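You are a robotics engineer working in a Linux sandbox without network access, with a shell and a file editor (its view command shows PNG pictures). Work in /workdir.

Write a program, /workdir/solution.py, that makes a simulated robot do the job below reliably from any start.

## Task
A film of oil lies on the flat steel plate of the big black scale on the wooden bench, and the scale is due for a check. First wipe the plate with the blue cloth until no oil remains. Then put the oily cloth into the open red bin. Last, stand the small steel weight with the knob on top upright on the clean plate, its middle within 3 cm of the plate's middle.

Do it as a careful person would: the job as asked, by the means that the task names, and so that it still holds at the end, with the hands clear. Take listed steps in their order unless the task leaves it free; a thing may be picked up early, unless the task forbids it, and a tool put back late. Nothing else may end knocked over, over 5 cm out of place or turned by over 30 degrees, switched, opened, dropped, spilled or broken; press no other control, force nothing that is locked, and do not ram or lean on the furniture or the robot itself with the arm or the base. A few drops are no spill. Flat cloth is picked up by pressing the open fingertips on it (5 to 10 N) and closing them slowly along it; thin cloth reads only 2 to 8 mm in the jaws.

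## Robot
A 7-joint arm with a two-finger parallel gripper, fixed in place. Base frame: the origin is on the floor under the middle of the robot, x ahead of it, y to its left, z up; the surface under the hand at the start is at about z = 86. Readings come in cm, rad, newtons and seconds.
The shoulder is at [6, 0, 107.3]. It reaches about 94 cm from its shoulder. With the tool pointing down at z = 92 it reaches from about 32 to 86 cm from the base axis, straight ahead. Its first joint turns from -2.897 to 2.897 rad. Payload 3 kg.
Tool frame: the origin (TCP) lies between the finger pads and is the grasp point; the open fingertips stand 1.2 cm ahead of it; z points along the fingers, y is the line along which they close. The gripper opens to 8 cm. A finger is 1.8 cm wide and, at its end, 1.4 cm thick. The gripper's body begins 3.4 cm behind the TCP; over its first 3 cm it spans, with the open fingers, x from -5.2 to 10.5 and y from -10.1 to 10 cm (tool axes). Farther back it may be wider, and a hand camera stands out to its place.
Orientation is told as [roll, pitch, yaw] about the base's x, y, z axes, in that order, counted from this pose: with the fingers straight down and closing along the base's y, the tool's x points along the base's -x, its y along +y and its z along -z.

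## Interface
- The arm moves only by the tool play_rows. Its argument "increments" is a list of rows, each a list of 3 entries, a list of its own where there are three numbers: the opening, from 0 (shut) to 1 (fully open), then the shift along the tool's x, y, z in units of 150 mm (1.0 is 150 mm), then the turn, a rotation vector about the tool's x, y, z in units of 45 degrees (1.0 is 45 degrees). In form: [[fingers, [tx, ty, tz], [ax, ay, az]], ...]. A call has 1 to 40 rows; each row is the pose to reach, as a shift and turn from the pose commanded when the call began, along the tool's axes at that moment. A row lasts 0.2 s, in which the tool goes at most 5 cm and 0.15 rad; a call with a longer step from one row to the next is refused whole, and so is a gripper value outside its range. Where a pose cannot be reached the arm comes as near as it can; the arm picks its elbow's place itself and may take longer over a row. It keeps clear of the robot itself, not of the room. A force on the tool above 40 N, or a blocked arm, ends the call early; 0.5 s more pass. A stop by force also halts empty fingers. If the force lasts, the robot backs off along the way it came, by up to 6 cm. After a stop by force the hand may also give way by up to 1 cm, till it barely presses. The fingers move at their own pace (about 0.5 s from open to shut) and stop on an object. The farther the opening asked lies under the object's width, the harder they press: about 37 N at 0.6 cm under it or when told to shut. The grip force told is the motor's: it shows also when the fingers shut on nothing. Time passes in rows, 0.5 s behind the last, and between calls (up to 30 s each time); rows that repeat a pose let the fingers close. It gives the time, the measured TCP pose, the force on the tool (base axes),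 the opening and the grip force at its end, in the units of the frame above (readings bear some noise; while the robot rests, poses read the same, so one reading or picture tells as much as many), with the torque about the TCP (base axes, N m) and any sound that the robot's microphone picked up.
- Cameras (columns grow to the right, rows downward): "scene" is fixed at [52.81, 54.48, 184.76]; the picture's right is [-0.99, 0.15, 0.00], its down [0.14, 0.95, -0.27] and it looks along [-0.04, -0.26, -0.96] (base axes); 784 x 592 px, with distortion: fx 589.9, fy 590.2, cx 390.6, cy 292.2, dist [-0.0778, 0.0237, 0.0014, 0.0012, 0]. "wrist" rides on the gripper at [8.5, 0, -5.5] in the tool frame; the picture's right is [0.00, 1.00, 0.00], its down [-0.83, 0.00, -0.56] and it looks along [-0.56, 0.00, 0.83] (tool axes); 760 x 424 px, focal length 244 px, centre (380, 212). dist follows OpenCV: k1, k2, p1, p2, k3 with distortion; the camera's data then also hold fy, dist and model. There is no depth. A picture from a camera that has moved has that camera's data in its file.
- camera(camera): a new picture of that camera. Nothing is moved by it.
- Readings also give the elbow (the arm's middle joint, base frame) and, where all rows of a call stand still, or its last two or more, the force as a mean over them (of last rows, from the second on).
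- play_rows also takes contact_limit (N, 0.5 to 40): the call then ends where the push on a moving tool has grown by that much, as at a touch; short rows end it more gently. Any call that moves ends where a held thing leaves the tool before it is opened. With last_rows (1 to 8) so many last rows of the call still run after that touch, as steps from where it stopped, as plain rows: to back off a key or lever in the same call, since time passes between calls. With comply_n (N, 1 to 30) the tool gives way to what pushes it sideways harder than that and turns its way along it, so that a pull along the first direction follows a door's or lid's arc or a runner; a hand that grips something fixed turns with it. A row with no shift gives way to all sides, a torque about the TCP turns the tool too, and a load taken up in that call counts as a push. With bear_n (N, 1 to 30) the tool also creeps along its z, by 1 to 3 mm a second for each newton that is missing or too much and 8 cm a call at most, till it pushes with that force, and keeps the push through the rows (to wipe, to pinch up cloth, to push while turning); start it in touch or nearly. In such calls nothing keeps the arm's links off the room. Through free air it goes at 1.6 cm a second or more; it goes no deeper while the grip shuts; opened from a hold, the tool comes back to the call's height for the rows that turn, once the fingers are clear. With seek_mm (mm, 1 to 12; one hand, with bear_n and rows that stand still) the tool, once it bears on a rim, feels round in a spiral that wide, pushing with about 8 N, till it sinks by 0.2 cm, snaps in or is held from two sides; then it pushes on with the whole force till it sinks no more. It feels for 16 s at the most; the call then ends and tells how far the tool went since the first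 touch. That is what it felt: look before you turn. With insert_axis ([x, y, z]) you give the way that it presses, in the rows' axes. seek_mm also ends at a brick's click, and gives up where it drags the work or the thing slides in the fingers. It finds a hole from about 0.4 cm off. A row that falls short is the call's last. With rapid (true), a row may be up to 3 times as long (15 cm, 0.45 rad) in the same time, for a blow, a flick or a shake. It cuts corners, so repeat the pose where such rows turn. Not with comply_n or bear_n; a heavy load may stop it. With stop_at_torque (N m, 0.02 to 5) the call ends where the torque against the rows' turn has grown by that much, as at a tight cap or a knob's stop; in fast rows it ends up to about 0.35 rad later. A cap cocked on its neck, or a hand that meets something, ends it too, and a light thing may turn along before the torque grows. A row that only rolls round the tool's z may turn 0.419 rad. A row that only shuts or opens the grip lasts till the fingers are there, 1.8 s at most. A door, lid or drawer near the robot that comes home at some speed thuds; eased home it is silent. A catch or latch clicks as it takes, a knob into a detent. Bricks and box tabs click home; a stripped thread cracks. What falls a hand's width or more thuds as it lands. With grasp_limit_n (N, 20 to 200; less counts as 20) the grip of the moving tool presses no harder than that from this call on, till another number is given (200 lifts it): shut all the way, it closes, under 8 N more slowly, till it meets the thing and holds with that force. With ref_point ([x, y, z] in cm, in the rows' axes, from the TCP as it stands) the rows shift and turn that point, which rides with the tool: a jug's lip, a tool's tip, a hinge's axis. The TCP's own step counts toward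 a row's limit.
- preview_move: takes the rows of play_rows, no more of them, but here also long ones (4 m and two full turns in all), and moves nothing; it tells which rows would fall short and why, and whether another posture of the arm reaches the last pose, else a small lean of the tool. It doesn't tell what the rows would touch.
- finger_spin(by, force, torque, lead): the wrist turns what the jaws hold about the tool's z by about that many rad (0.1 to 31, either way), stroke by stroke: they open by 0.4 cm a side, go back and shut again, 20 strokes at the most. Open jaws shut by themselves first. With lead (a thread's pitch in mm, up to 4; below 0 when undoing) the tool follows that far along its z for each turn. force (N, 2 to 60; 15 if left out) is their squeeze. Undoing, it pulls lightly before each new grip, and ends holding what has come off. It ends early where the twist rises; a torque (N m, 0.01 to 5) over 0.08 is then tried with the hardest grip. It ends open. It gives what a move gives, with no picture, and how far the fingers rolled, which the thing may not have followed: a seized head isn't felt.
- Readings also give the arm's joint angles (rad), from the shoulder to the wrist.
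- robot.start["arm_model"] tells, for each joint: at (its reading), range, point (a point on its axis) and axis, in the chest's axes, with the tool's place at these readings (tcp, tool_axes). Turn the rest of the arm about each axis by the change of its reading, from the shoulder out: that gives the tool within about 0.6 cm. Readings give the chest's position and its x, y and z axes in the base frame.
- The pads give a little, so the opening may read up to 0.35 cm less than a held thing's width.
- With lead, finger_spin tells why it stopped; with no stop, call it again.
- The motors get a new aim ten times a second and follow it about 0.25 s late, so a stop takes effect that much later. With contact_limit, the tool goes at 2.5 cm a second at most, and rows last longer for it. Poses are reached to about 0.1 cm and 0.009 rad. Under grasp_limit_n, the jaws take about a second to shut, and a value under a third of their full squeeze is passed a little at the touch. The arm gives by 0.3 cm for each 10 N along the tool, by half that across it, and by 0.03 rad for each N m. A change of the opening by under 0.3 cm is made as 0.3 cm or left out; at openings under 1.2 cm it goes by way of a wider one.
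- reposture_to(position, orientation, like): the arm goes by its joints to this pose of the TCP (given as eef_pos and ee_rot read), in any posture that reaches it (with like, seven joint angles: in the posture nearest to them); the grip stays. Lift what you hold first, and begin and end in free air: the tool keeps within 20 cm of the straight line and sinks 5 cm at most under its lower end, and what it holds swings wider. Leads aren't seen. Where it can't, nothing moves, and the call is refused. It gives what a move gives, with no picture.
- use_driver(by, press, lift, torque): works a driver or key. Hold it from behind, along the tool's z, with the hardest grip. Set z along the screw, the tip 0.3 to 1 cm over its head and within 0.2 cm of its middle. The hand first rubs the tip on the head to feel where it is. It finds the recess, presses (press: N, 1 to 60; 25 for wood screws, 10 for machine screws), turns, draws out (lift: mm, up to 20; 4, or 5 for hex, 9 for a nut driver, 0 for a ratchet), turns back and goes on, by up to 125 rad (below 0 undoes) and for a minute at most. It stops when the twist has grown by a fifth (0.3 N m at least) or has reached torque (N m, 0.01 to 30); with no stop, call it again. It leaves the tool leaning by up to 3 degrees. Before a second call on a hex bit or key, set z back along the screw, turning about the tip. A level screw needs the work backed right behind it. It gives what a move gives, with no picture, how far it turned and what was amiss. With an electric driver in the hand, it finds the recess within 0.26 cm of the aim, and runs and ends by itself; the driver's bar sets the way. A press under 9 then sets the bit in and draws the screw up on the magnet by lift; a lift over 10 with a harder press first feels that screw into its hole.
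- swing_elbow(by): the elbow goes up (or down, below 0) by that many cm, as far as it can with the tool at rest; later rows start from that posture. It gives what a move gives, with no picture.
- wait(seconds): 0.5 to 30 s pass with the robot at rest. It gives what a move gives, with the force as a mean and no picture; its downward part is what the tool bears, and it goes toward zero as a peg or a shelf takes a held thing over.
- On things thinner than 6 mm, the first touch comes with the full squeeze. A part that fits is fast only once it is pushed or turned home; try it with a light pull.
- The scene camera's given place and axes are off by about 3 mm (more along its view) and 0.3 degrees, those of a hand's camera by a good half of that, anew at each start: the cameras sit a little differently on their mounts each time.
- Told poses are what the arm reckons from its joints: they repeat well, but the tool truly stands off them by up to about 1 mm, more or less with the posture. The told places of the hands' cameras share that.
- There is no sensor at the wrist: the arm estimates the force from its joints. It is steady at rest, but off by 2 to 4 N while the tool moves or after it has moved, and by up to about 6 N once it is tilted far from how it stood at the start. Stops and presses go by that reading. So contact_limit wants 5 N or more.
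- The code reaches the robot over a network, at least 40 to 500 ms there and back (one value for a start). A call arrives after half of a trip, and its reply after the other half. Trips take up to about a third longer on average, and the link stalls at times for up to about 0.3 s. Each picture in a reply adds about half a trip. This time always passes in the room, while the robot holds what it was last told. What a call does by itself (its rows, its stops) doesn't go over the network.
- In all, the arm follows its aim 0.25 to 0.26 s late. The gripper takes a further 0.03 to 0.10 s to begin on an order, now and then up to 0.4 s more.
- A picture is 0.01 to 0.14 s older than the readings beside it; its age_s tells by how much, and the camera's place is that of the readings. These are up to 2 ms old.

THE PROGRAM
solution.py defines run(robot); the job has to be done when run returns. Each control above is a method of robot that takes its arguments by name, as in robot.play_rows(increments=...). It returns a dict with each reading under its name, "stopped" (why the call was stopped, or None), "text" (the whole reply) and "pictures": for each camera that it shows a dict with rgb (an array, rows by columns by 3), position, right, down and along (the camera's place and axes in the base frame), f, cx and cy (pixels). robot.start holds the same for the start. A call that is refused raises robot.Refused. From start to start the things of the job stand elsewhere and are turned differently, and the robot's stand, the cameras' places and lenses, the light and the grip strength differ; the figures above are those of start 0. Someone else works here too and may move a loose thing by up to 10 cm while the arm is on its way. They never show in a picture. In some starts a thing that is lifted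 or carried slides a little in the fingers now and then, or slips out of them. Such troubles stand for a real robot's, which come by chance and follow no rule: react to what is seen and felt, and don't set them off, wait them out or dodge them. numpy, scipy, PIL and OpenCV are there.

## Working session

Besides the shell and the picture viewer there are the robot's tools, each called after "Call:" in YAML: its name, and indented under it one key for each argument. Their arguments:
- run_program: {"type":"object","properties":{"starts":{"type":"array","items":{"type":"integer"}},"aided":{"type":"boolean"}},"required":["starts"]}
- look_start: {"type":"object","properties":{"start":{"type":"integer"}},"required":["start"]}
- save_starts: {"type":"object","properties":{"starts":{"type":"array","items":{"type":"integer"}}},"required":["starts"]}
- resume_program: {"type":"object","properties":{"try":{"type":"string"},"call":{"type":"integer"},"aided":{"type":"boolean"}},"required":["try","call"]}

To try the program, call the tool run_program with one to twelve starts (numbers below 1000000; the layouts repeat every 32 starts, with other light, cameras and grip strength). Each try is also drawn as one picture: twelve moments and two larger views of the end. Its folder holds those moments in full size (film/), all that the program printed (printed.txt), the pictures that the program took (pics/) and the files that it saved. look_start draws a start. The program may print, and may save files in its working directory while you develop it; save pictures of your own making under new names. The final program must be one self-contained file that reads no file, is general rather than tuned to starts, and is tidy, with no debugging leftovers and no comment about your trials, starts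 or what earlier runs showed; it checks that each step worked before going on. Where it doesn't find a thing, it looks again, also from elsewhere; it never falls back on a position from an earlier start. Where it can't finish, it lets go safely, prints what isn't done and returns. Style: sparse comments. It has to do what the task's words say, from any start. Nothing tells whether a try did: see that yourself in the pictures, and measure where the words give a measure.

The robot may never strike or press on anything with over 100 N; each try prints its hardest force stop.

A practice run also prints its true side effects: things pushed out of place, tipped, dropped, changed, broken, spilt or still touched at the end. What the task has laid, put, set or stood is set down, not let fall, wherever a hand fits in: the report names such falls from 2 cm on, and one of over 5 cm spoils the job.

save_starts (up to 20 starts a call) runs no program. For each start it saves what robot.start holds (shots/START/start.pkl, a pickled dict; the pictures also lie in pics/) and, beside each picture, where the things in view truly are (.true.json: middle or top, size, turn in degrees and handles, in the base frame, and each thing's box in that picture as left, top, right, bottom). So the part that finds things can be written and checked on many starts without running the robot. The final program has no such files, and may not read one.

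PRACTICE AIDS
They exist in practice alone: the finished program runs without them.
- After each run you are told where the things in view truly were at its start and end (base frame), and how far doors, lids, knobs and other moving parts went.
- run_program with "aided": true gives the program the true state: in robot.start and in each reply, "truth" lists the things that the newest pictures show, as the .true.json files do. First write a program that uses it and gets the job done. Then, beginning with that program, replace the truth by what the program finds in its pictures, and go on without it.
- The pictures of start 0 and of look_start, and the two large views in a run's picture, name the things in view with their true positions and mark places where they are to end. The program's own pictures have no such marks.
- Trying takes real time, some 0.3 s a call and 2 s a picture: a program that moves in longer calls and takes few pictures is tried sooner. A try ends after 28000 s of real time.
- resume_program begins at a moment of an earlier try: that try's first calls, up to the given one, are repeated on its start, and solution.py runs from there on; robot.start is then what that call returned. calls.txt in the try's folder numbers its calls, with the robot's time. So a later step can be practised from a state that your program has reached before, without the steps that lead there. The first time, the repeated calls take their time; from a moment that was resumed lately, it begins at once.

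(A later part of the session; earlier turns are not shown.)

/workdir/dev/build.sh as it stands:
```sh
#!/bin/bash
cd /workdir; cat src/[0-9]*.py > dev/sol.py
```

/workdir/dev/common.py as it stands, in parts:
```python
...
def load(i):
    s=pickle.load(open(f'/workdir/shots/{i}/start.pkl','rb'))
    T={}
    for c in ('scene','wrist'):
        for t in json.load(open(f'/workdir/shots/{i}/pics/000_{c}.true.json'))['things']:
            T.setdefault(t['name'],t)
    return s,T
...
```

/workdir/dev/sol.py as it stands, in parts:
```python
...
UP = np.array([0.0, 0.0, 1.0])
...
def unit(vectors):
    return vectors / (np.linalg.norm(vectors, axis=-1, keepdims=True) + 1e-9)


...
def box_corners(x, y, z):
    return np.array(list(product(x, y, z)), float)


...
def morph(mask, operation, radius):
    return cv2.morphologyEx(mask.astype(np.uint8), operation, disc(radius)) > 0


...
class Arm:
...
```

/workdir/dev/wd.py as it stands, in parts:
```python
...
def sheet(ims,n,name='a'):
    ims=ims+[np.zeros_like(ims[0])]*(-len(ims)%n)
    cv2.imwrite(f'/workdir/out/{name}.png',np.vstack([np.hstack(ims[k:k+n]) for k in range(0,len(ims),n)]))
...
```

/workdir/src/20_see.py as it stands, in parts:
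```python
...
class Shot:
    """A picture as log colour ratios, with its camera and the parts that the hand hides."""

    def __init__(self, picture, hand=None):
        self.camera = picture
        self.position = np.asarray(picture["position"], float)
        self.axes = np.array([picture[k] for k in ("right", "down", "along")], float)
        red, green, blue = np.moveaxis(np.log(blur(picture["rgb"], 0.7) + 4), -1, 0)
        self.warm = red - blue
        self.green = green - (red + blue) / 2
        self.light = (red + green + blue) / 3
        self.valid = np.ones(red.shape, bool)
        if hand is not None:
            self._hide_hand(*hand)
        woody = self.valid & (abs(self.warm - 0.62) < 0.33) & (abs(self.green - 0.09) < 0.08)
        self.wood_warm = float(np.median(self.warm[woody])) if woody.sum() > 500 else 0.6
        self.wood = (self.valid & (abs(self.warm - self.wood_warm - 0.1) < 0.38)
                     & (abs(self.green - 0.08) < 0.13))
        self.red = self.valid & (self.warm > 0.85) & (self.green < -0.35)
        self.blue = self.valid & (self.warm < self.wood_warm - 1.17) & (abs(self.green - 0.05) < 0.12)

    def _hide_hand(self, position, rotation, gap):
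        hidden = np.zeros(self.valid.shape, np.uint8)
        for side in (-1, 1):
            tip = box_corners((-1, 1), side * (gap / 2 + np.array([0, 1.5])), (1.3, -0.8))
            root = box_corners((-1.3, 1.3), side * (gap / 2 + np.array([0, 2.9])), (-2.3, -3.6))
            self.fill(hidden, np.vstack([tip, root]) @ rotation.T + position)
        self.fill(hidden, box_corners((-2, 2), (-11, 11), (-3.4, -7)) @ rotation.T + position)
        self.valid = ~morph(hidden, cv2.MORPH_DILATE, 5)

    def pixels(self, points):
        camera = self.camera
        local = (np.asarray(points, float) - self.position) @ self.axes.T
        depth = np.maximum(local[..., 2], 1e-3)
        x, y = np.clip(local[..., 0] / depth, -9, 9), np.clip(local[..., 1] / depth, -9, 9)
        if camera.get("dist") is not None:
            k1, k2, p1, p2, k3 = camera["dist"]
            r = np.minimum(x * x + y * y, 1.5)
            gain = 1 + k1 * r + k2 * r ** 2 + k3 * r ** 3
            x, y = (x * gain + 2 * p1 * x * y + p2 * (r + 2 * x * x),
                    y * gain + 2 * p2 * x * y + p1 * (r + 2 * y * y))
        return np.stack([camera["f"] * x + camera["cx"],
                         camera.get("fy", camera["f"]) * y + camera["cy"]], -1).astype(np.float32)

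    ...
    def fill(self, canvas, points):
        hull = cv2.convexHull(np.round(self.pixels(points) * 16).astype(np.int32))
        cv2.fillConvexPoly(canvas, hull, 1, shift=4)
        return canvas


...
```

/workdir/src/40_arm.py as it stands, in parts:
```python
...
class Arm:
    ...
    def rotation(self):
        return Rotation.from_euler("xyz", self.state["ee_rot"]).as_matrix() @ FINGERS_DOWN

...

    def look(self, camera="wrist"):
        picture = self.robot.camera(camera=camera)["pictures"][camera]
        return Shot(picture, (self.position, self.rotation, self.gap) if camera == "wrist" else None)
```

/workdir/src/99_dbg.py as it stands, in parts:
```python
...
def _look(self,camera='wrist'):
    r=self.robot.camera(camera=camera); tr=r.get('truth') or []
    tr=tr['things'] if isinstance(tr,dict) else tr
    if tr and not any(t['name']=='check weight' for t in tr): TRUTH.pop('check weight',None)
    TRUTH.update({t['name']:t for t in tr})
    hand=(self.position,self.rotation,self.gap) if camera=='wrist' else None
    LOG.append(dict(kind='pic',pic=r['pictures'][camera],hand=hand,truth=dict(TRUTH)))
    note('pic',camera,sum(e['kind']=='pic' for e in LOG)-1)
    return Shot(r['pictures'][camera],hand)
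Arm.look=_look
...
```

View /workdir/out/a.png

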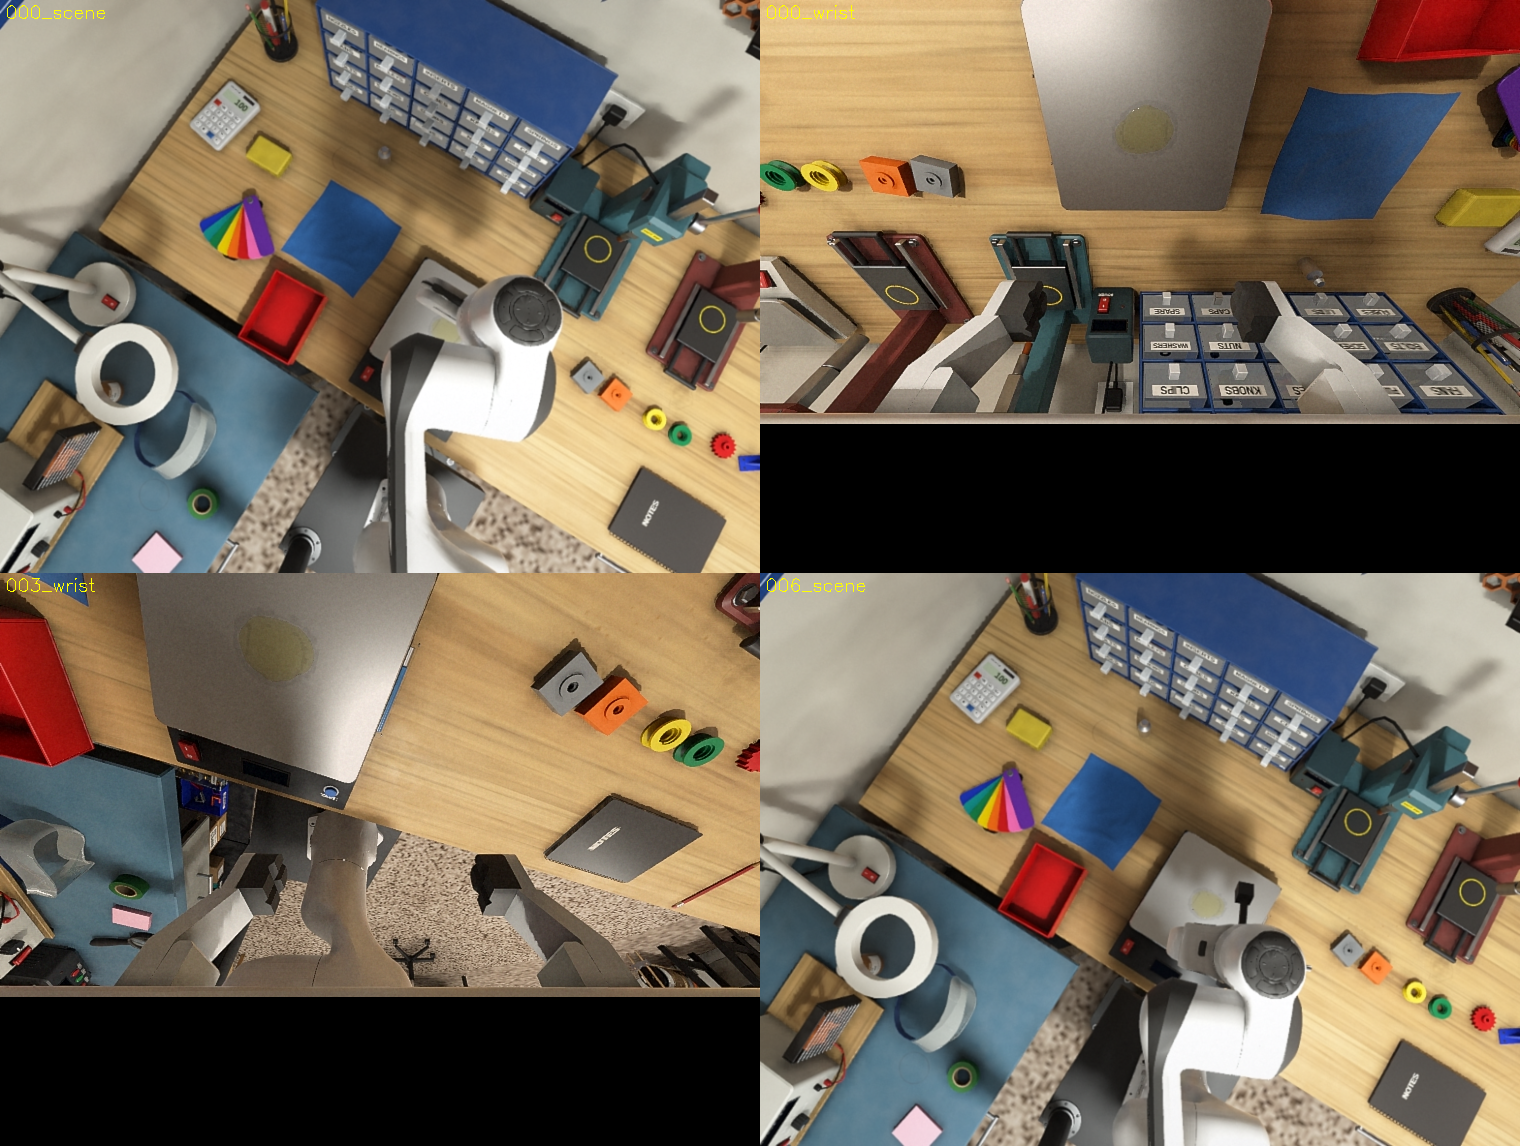

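```bash
cd /workdir; python - <<'EOF'
def edit(p,*pairs):
    p='/workdir/src/'+p; s=open(p).read()
    for a,b in pairs:
        assert s.count(a)==1,(p,a)
        s=s.replace(a,b)
    open(p,'w').write(s)
s=open('/workdir/src/20_see.py').read()
a=s.index('    def _hide_hand'); b=s.index('    def pixels')
edit('20_see.py',(s[a:b],''),
('''    """A picture as log colour ratios, with its camera and the parts that the hand hides."""

    def __init__(self, picture, hand=None):''','''    """A picture as log colour ratios, with its camera; what lies behind the given solids is not valid."""

    def __init__(self, picture, solids):'''),
('''        self.valid = np.ones(red.shape, bool)
        if hand is not None:
            self._hide_hand(*hand)
''','''        hidden = np.zeros(red.shape, np.uint8)
        for solid in solids:
            self.fill(hidden, solid)
        self.valid = ~morph(hidden, cv2.MORPH_DILATE, 5)
'''))
edit('40_arm.py',('''    def look(self, camera="wrist"):
        picture = self.robot.camera(camera=camera)["pictures"][camera]
        return Shot(picture, (self.position, self.rotation, self.gap) if camera == "wrist" else None)
''','''    def solids(self, camera):
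        """Convex parts of the robot that stand in this camera's view."""
        hand = [box_corners((-2, 2), (-11, 11), (-3.4, -7 if camera == "wrist" else -12))]
        for side in (-1, 1):
            tip = box_corners((-1, 1), side * (self.gap / 2 + np.array([0, 1.5])), (1.3, -0.8))
            root = box_corners((-1.3, 1.3), side * (self.gap / 2 + np.array([0, 2.9])), (-2.3, -3.6))
            hand.append(np.vstack([tip, root]))
        hand = [part @ self.rotation.T + self.position for part in hand]
        if camera == "wrist":
            return hand
        ball = 6.5 * unit(box_corners(*[(-1, 0, 1)] * 3))
        along = self.rotation[:, 2]
        joints = [self.shoulder - 30 * UP, self.shoulder, np.array(self.state["elbow"]),
                  self.position - self.wrist_back * along, self.position - 14 * along]
        return hand + [np.vstack([ball + first, ball + second]) for first, second in zip(joints, joints[1:])]

    def look(self, camera="wrist"):
        return Shot(self.robot.camera(camera=camera)["pictures"][camera], self.solids(camera))
'''))
edit('99_dbg.py',("hand=hand,truth","hand=hand,solids=self.solids(camera),truth"),("return Shot(r['pictures'][camera],hand)","return Shot(r['pictures'][camera],self.solids(camera))"))
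EOF
bash dev/build.sh; cd dev; cat wd.py | head -30; grep -n "class Fake" -A6 p1.py
```

```text
from common import *
from sol import *
from scipy.spatial.transform import Rotation as Rot
def starts(cam):
    ids=sorted(int(p.split('/')[-1]) for p in glob.glob('/workdir/shots/*'))
    for i in ids:
        s,T=load(i)
        hand=(np.array(s['eef_pos']),Rot.from_euler('xyz',s['ee_rot']).as_matrix()@np.diag([-1,1,-1.]),s['finger_gap'])
        yield f's{i}',s['pictures'][cam],(hand if cam=='wrist' else None),T
def logs(pat='0*'):
    for f in sorted(glob.glob(f'/workdir/runs/{pat}/log.pkl')):
        L=pickle.load(open(f,'rb'))
        if not isinstance(L[0],dict): continue
        for k,e in enumerate(x for x in L if x['kind']=='pic'):
            if e.get('truth'): yield f.split('/')[-2].replace('start','')+f'.{k}',e['pic'],e['hand'],e['truth']
def crop(sh,c,half=6,size=160):
    u=sh.pixels(c); s=sh.camera['f']/((c-sh.position)@sh.axes[2])*half
    k=size/2/s; M=np.array([[k,0,size/2-k*u[0]],[0,k,size/2-k*u[1]]])
    return cv2.warpAffine(sh.camera['rgb'],M,(size,size),flags=cv2.INTER_CUBIC)[...,::-1].copy(),M
def sheet(ims,n,name='a'):
    ims=ims+[np.zeros_like(ims[0])]*(-len(ims)%n)
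    cv2.imwrite(f'/workdir/out/{name}.png',np.vstack([np.hstack(ims[k:k+n]) for k in range(0,len(ims),n)]))
def draw(im,M,sh,foot,axis,col=(0,255,0)):
    view=unit(sh.position-foot-2.5*axis); a=unit(np.cross(axis,view)); F=np.array([axis,a,np.cross(a,axis)])
    for s in STROKES:
        p=sh.pixels(foot+s.mean(0)@F); p=M@np.r_[p,1]; cv2.circle(im,tuple(int(v) for v in p),1,col,-1)
def mkroom(T):
    o,R=room(T); r=Room(None); r.plate=Rect(o,bearing(R[:,0])); r.wall=Wall(o+R@[36,20],-R[:,0])
    if 'reject bin' in T: b=T['reject bin']; r.bin=Rect(np.array(b['centre'][:2]),np.radians(b['yaw']))
    return r
3:class Fake:
4-    def __init__(s,st): s.start=st
5-def setup(i):
6-    s,T=load(i); arm=Arm(Fake(s)); r=mkroom(T); r.arm=arm
7-    sc=Shot(s['pictures']['scene']); w=np.array(T['check weight']['centre']); w[2]=BENCH
8-    def covered(shot): return shot.blue|morph(shot.fill(np.zeros(shot.wood.shape,np.uint8),w+box_corners((-2,2),(-2,2),(0,6))),cv2.MORPH_DILATE,2)
9-    r.map_clutter(w,[sc],covered); return r,w
```

Call:
save_starts:
  starts: [237,1001,1002,1003,1004,1005,1006,1007,1008,1009,1010,1011,1012,1013,1014,1015,1016,1017,1018,1019]

```text
shots/237: start.pkl, pics/000_scene.true.json, pics/000_wrist.true.json
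shots/1001: start.pkl, pics/000_scene.true.json, pics/000_wrist.true.json
shots/1002: start.pkl, pics/000_scene.true.json, pics/000_wrist.true.json
shots/1003: start.pkl, pics/000_scene.true.json, pics/000_wrist.true.json
shots/1004: start.pkl, pics/000_scene.true.json, pics/000_wrist.true.json
shots/1005: start.pkl, pics/000_scene.true.json, pics/000_wrist.true.json
shots/1006: start.pkl, pics/000_scene.true.json, pics/000_wrist.true.json
shots/1007: start.pkl, pics/000_scene.true.json, pics/000_wrist.true.json
shots/1008: start.pkl, pics/000_scene.true.json, pics/000_wrist.true.json
shots/1009: start.pkl, pics/000_scene.true.json, pics/000_wrist.true.json
shots/1010: start.pkl, pics/000_scene.true.json, pics/000_wrist.true.json
shots/1011: start.pkl, pics/000_scene.true.json, pics/000_wrist.true.json
shots/1012: start.pkl, pics/000_scene.true.json, pics/000_wrist.true.json
shots/1013: start.pkl, pics/000_scene.true.json, pics/000_wrist.true.json
shots/1014: start.pkl, pics/000_scene.true.json, pics/000_wrist.true.json
shots/1015: start.pkl, pics/000_scene.true.json, pics/000_wrist.true.json
shots/1016: start.pkl, pics/000_scene.true.json, pics/000_wrist.true.json
shots/1017: start.pkl, pics/000_scene.true.json, pics/000_wrist.true.json
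shots/1018: start.pkl, pics/000_scene.true.json, pics/000_wrist.true.json
shots/1019: start.pkl, pics/000_scene.true.json, pics/000_wrist.true.json
```

Call:
save_starts:
  starts: [1020,1021,1022,1023,1024,1025,1026,1027,1028,1029,1030,1031,1032,1033,1034,1035,1036,1037,1038,1039]

```text
shots/1020: start.pkl, pics/000_scene.true.json, pics/000_wrist.true.json
shots/1021: start.pkl, pics/000_scene.true.json, pics/000_wrist.true.json
shots/1022: start.pkl, pics/000_scene.true.json, pics/000_wrist.true.json
shots/1023: start.pkl, pics/000_scene.true.json, pics/000_wrist.true.json
shots/1024: start.pkl, pics/000_scene.true.json, pics/000_wrist.true.json
shots/1025: start.pkl, pics/000_scene.true.json, pics/000_wrist.true.json
shots/1026: start.pkl, pics/000_scene.true.json, pics/000_wrist.true.json
shots/1027: start.pkl, pics/000_scene.true.json, pics/000_wrist.true.json
shots/1028: start.pkl, pics/000_scene.true.json, pics/000_wrist.true.json
shots/1029: start.pkl, pics/000_scene.true.json, pics/000_wrist.true.json
shots/1030: start.pkl, pics/000_scene.true.json, pics/000_wrist.true.json
shots/1031: start.pkl, pics/000_scene.true.json, pics/000_wrist.true.json
shots/1032: start.pkl, pics/000_scene.true.json, pics/000_wrist.true.json
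shots/1033: start.pkl, pics/000_scene.true.json, pics/000_wrist.true.json
shots/1034: start.pkl, pics/000_scene.true.json, pics/000_wrist.true.json
shots/1035: start.pkl, pics/000_scene.true.json, pics/000_wrist.true.json
shots/1036: start.pkl, pics/000_scene.true.json, pics/000_wrist.true.json
shots/1037: start.pkl, pics/000_scene.true.json, pics/000_wrist.true.json
shots/1038: start.pkl, pics/000_scene.true.json, pics/000_wrist.true.json
shots/1039: start.pkl, pics/000_scene.true.json, pics/000_wrist.true.json
```

Call:
save_starts:
  starts: [1040,1041,1042,1043,1044,1045,1046,1047,1048,1049,1050,1051,1052,1053,1054,1055,1056,1057,1058,1059]

```text
shots/1040: start.pkl, pics/000_scene.true.json, pics/000_wrist.true.json
shots/1041: start.pkl, pics/000_scene.true.json, pics/000_wrist.true.json
shots/1042: start.pkl, pics/000_scene.true.json, pics/000_wrist.true.json
shots/1043: start.pkl, pics/000_scene.true.json, pics/000_wrist.true.json
shots/1044: start.pkl, pics/000_scene.true.json, pics/000_wrist.true.json
shots/1045: start.pkl, pics/000_scene.true.json, pics/000_wrist.true.json
shots/1046: start.pkl, pics/000_scene.true.json, pics/000_wrist.true.json
shots/1047: start.pkl, pics/000_scene.true.json, pics/000_wrist.true.json
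shots/1048: start.pkl, pics/000_scene.true.json, pics/000_wrist.true.json
shots/1049: start.pkl, pics/000_scene.true.json, pics/000_wrist.true.json
shots/1050: start.pkl, pics/000_scene.true.json, pics/000_wrist.true.json
shots/1051: start.pkl, pics/000_scene.true.json, pics/000_wrist.true.json
shots/1052: start.pkl, pics/000_scene.true.json, pics/000_wrist.true.json
shots/1053: start.pkl, pics/000_scene.true.json, pics/000_wrist.true.json
shots/1054: start.pkl, pics/000_scene.true.json, pics/000_wrist.true.json
shots/1055: start.pkl, pics/000_scene.true.json, pics/000_wrist.true.json
shots/1056: start.pkl, pics/000_scene.true.json, pics/000_wrist.true.json
shots/1057: start.pkl, pics/000_scene.true.json, pics/000_wrist.true.json
shots/1058: start.pkl, pics/000_scene.true.json, pics/000_wrist.true.json
shots/1059: start.pkl, pics/000_scene.true.json, pics/000_wrist.true.json
```

Call:
save_starts:
  starts: [1060,1061,1062,1063,1064,1065,1066,1067,1068,1069,1070,1071,1072,1073,1074,1075,1076,1077,1078,1079]

```text
shots/1060: start.pkl, pics/000_scene.true.json, pics/000_wrist.true.json
shots/1061: start.pkl, pics/000_scene.true.json, pics/000_wrist.true.json
shots/1062: start.pkl, pics/000_scene.true.json, pics/000_wrist.true.json
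shots/1063: start.pkl, pics/000_scene.true.json, pics/000_wrist.true.json
shots/1064: start.pkl, pics/000_scene.true.json, pics/000_wrist.true.json
shots/1065: start.pkl, pics/000_scene.true.json, pics/000_wrist.true.json
shots/1066: start.pkl, pics/000_scene.true.json, pics/000_wrist.true.json
shots/1067: start.pkl, pics/000_scene.true.json, pics/000_wrist.true.json
shots/1068: start.pkl, pics/000_scene.true.json, pics/000_wrist.true.json
shots/1069: start.pkl, pics/000_scene.true.json, pics/000_wrist.true.json
shots/1070: start.pkl, pics/000_scene.true.json, pics/000_wrist.true.json
shots/1071: start.pkl, pics/000_scene.true.json, pics/000_wrist.true.json
shots/1072: start.pkl, pics/000_scene.true.json, pics/000_wrist.true.json
shots/1073: start.pkl, pics/000_scene.true.json, pics/000_wrist.true.json
shots/1074: start.pkl, pics/000_scene.true.json, pics/000_wrist.true.json
shots/1075: start.pkl, pics/000_scene.true.json, pics/000_wrist.true.json
shots/1076: start.pkl, pics/000_scene.true.json, pics/000_wrist.true.json
shots/1077: start.pkl, pics/000_scene.true.json, pics/000_wrist.true.json
shots/1078: start.pkl, pics/000_scene.true.json, pics/000_wrist.true.json
shots/1079: start.pkl, pics/000_scene.true.json, pics/000_wrist.true.json
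```

Call:
save_starts:
  starts: [1080,1081,1082,1083,1084,1085,1086,1087,1088,1089,1090,1091,1092,1093,1094,1095,1096,1097,1098,1099]

```text
shots/1080: start.pkl, pics/000_scene.true.json, pics/000_wrist.true.json
shots/1081: start.pkl, pics/000_scene.true.json, pics/000_wrist.true.json
shots/1082: start.pkl, pics/000_scene.true.json, pics/000_wrist.true.json
shots/1083: start.pkl, pics/000_scene.true.json, pics/000_wrist.true.json
shots/1084: start.pkl, pics/000_scene.true.json, pics/000_wrist.true.json
shots/1085: start.pkl, pics/000_scene.true.json, pics/000_wrist.true.json
shots/1086: start.pkl, pics/000_scene.true.json, pics/000_wrist.true.json
shots/1087: start.pkl, pics/000_scene.true.json, pics/000_wrist.true.json
shots/1088: start.pkl, pics/000_scene.true.json, pics/000_wrist.true.json
shots/1089: start.pkl, pics/000_scene.true.json, pics/000_wrist.true.json
shots/1090: start.pkl, pics/000_scene.true.json, pics/000_wrist.true.json
shots/1091: start.pkl, pics/000_scene.true.json, pics/000_wrist.true.json
shots/1092: start.pkl, pics/000_scene.true.json, pics/000_wrist.true.json
shots/1093: start.pkl, pics/000_scene.true.json, pics/000_wrist.true.json
shots/1094: start.pkl, pics/000_scene.true.json, pics/000_wrist.true.json
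shots/1095: start.pkl, pics/000_scene.true.json, pics/000_wrist.true.json
shots/1096: start.pkl, pics/000_scene.true.json, pics/000_wrist.true.json
shots/1097: start.pkl, pics/000_scene.true.json, pics/000_wrist.true.json
shots/1098: start.pkl, pics/000_scene.true.json, pics/000_wrist.true.json
shots/1099: start.pkl, pics/000_scene.true.json, pics/000_wrist.true.json
```

```bash
cd /workdir/dev; cat > t5.py <<'EOF'
from wd import *
class Fake:
    def __init__(s,st): s.start=st
ids=sorted(int(p.split('/')[-1]) for p in glob.glob('/workdir/shots/*'))
if __name__=='__main__':
  ims=[]
  for i in (237,35,44,1001,1002,1003,1004,1005,1006,1007,1008,1009):
    s,T=load(i); arm=Arm(Fake(s)); sc=Shot(s['pictures']['scene'],arm.solids('scene'))
    im=sc.camera['rgb'][...,::-1].copy(); im[~sc.valid]=im[~sc.valid]*[1,.6,1]
    ims.append(cv2.resize(im,None,fx=.5,fy=.5,interpolation=cv2.INTER_AREA))
  sheet(ims,4)
EOF
python t5.py
```

```text
(no output)
```

View /workdir/out/a.png

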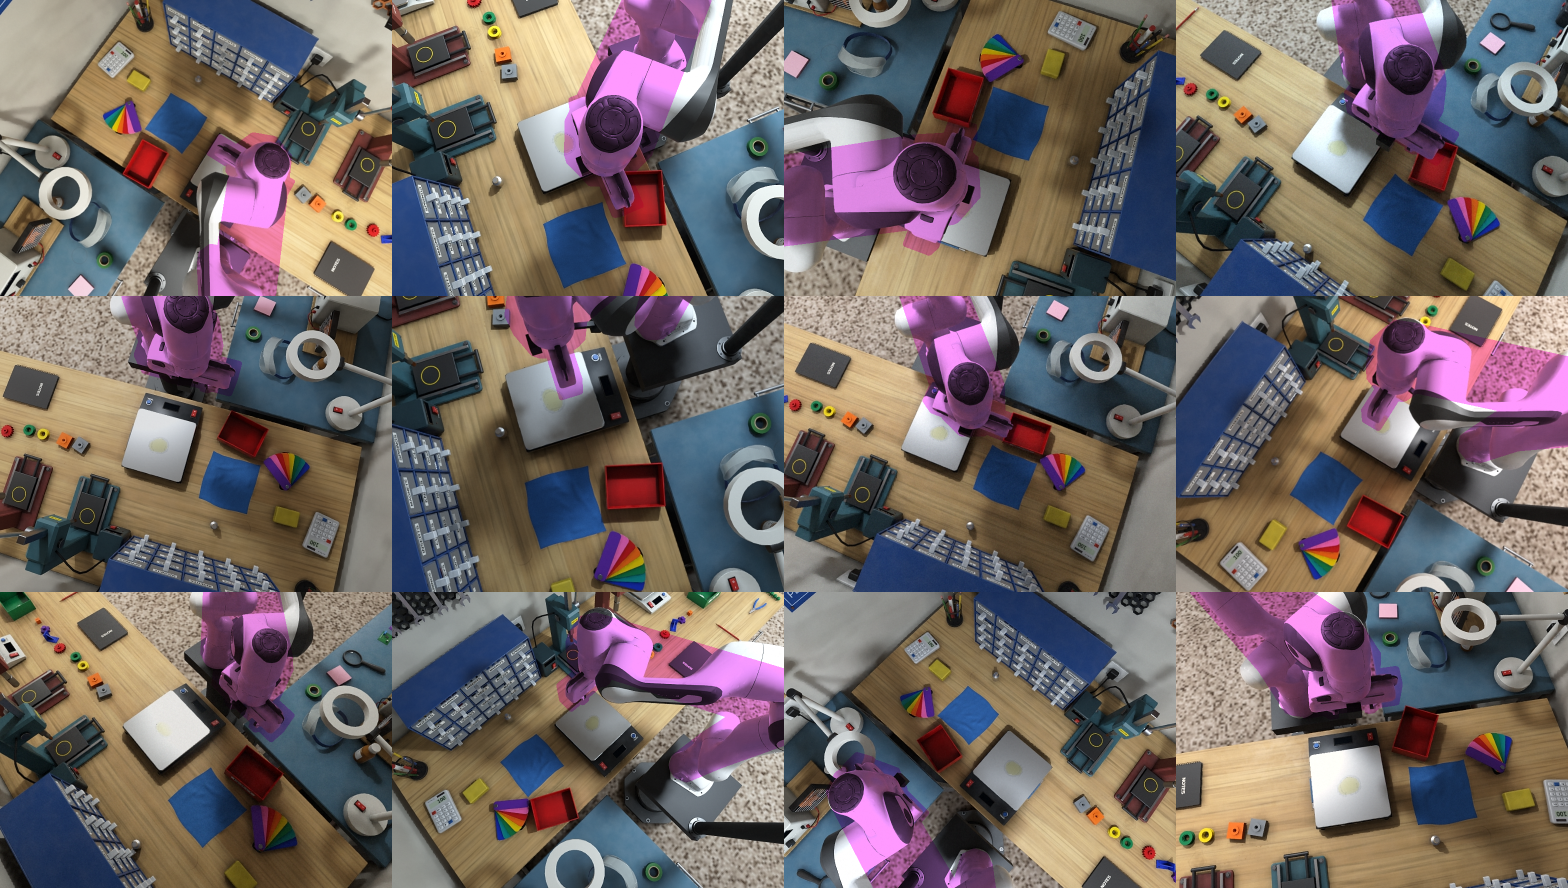

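```bash
cd /workdir; ls; ls dev dev/src src 2>/dev/null; cat dev/build.sh; wc -l dev/src/* src/* 2>/dev/null
```

```text
dev
out
pics
runs
shots
solution.py
src
start0
dev:
aid1.py
aid2.py
b1.py
build.sh
c1.py
common.py
e1.py
e2.py
e3.py
exp1.py
lib0.py
ms.py
o1.py
o2.py
o3.py
o4.py
o5.py
o6.py
o7.py
oil1.py
p1.py
s1.py
sheet.py
sol.py
t1.py
t2.py
t3.py
t4.py
t5.py
tab.py
w1.py
w2.py
w3.py
wd.py

src:
10_head.py
20_see.py
30_weight.py
35_oil.py
40_arm.py
50_room.py
60_plan.py
70_job.py
99_dbg.py
#!/bin/bash
cd /workdir; cat src/[0-9]*.py > dev/sol.py
  101 src/10_head.py
  196 src/20_see.py
  160 src/30_weight.py
   16 src/35_oil.py
  148 src/40_arm.py
  149 src/50_room.py
  144 src/60_plan.py
  378 src/70_job.py
   48 src/99_dbg.py
 1340 total
```

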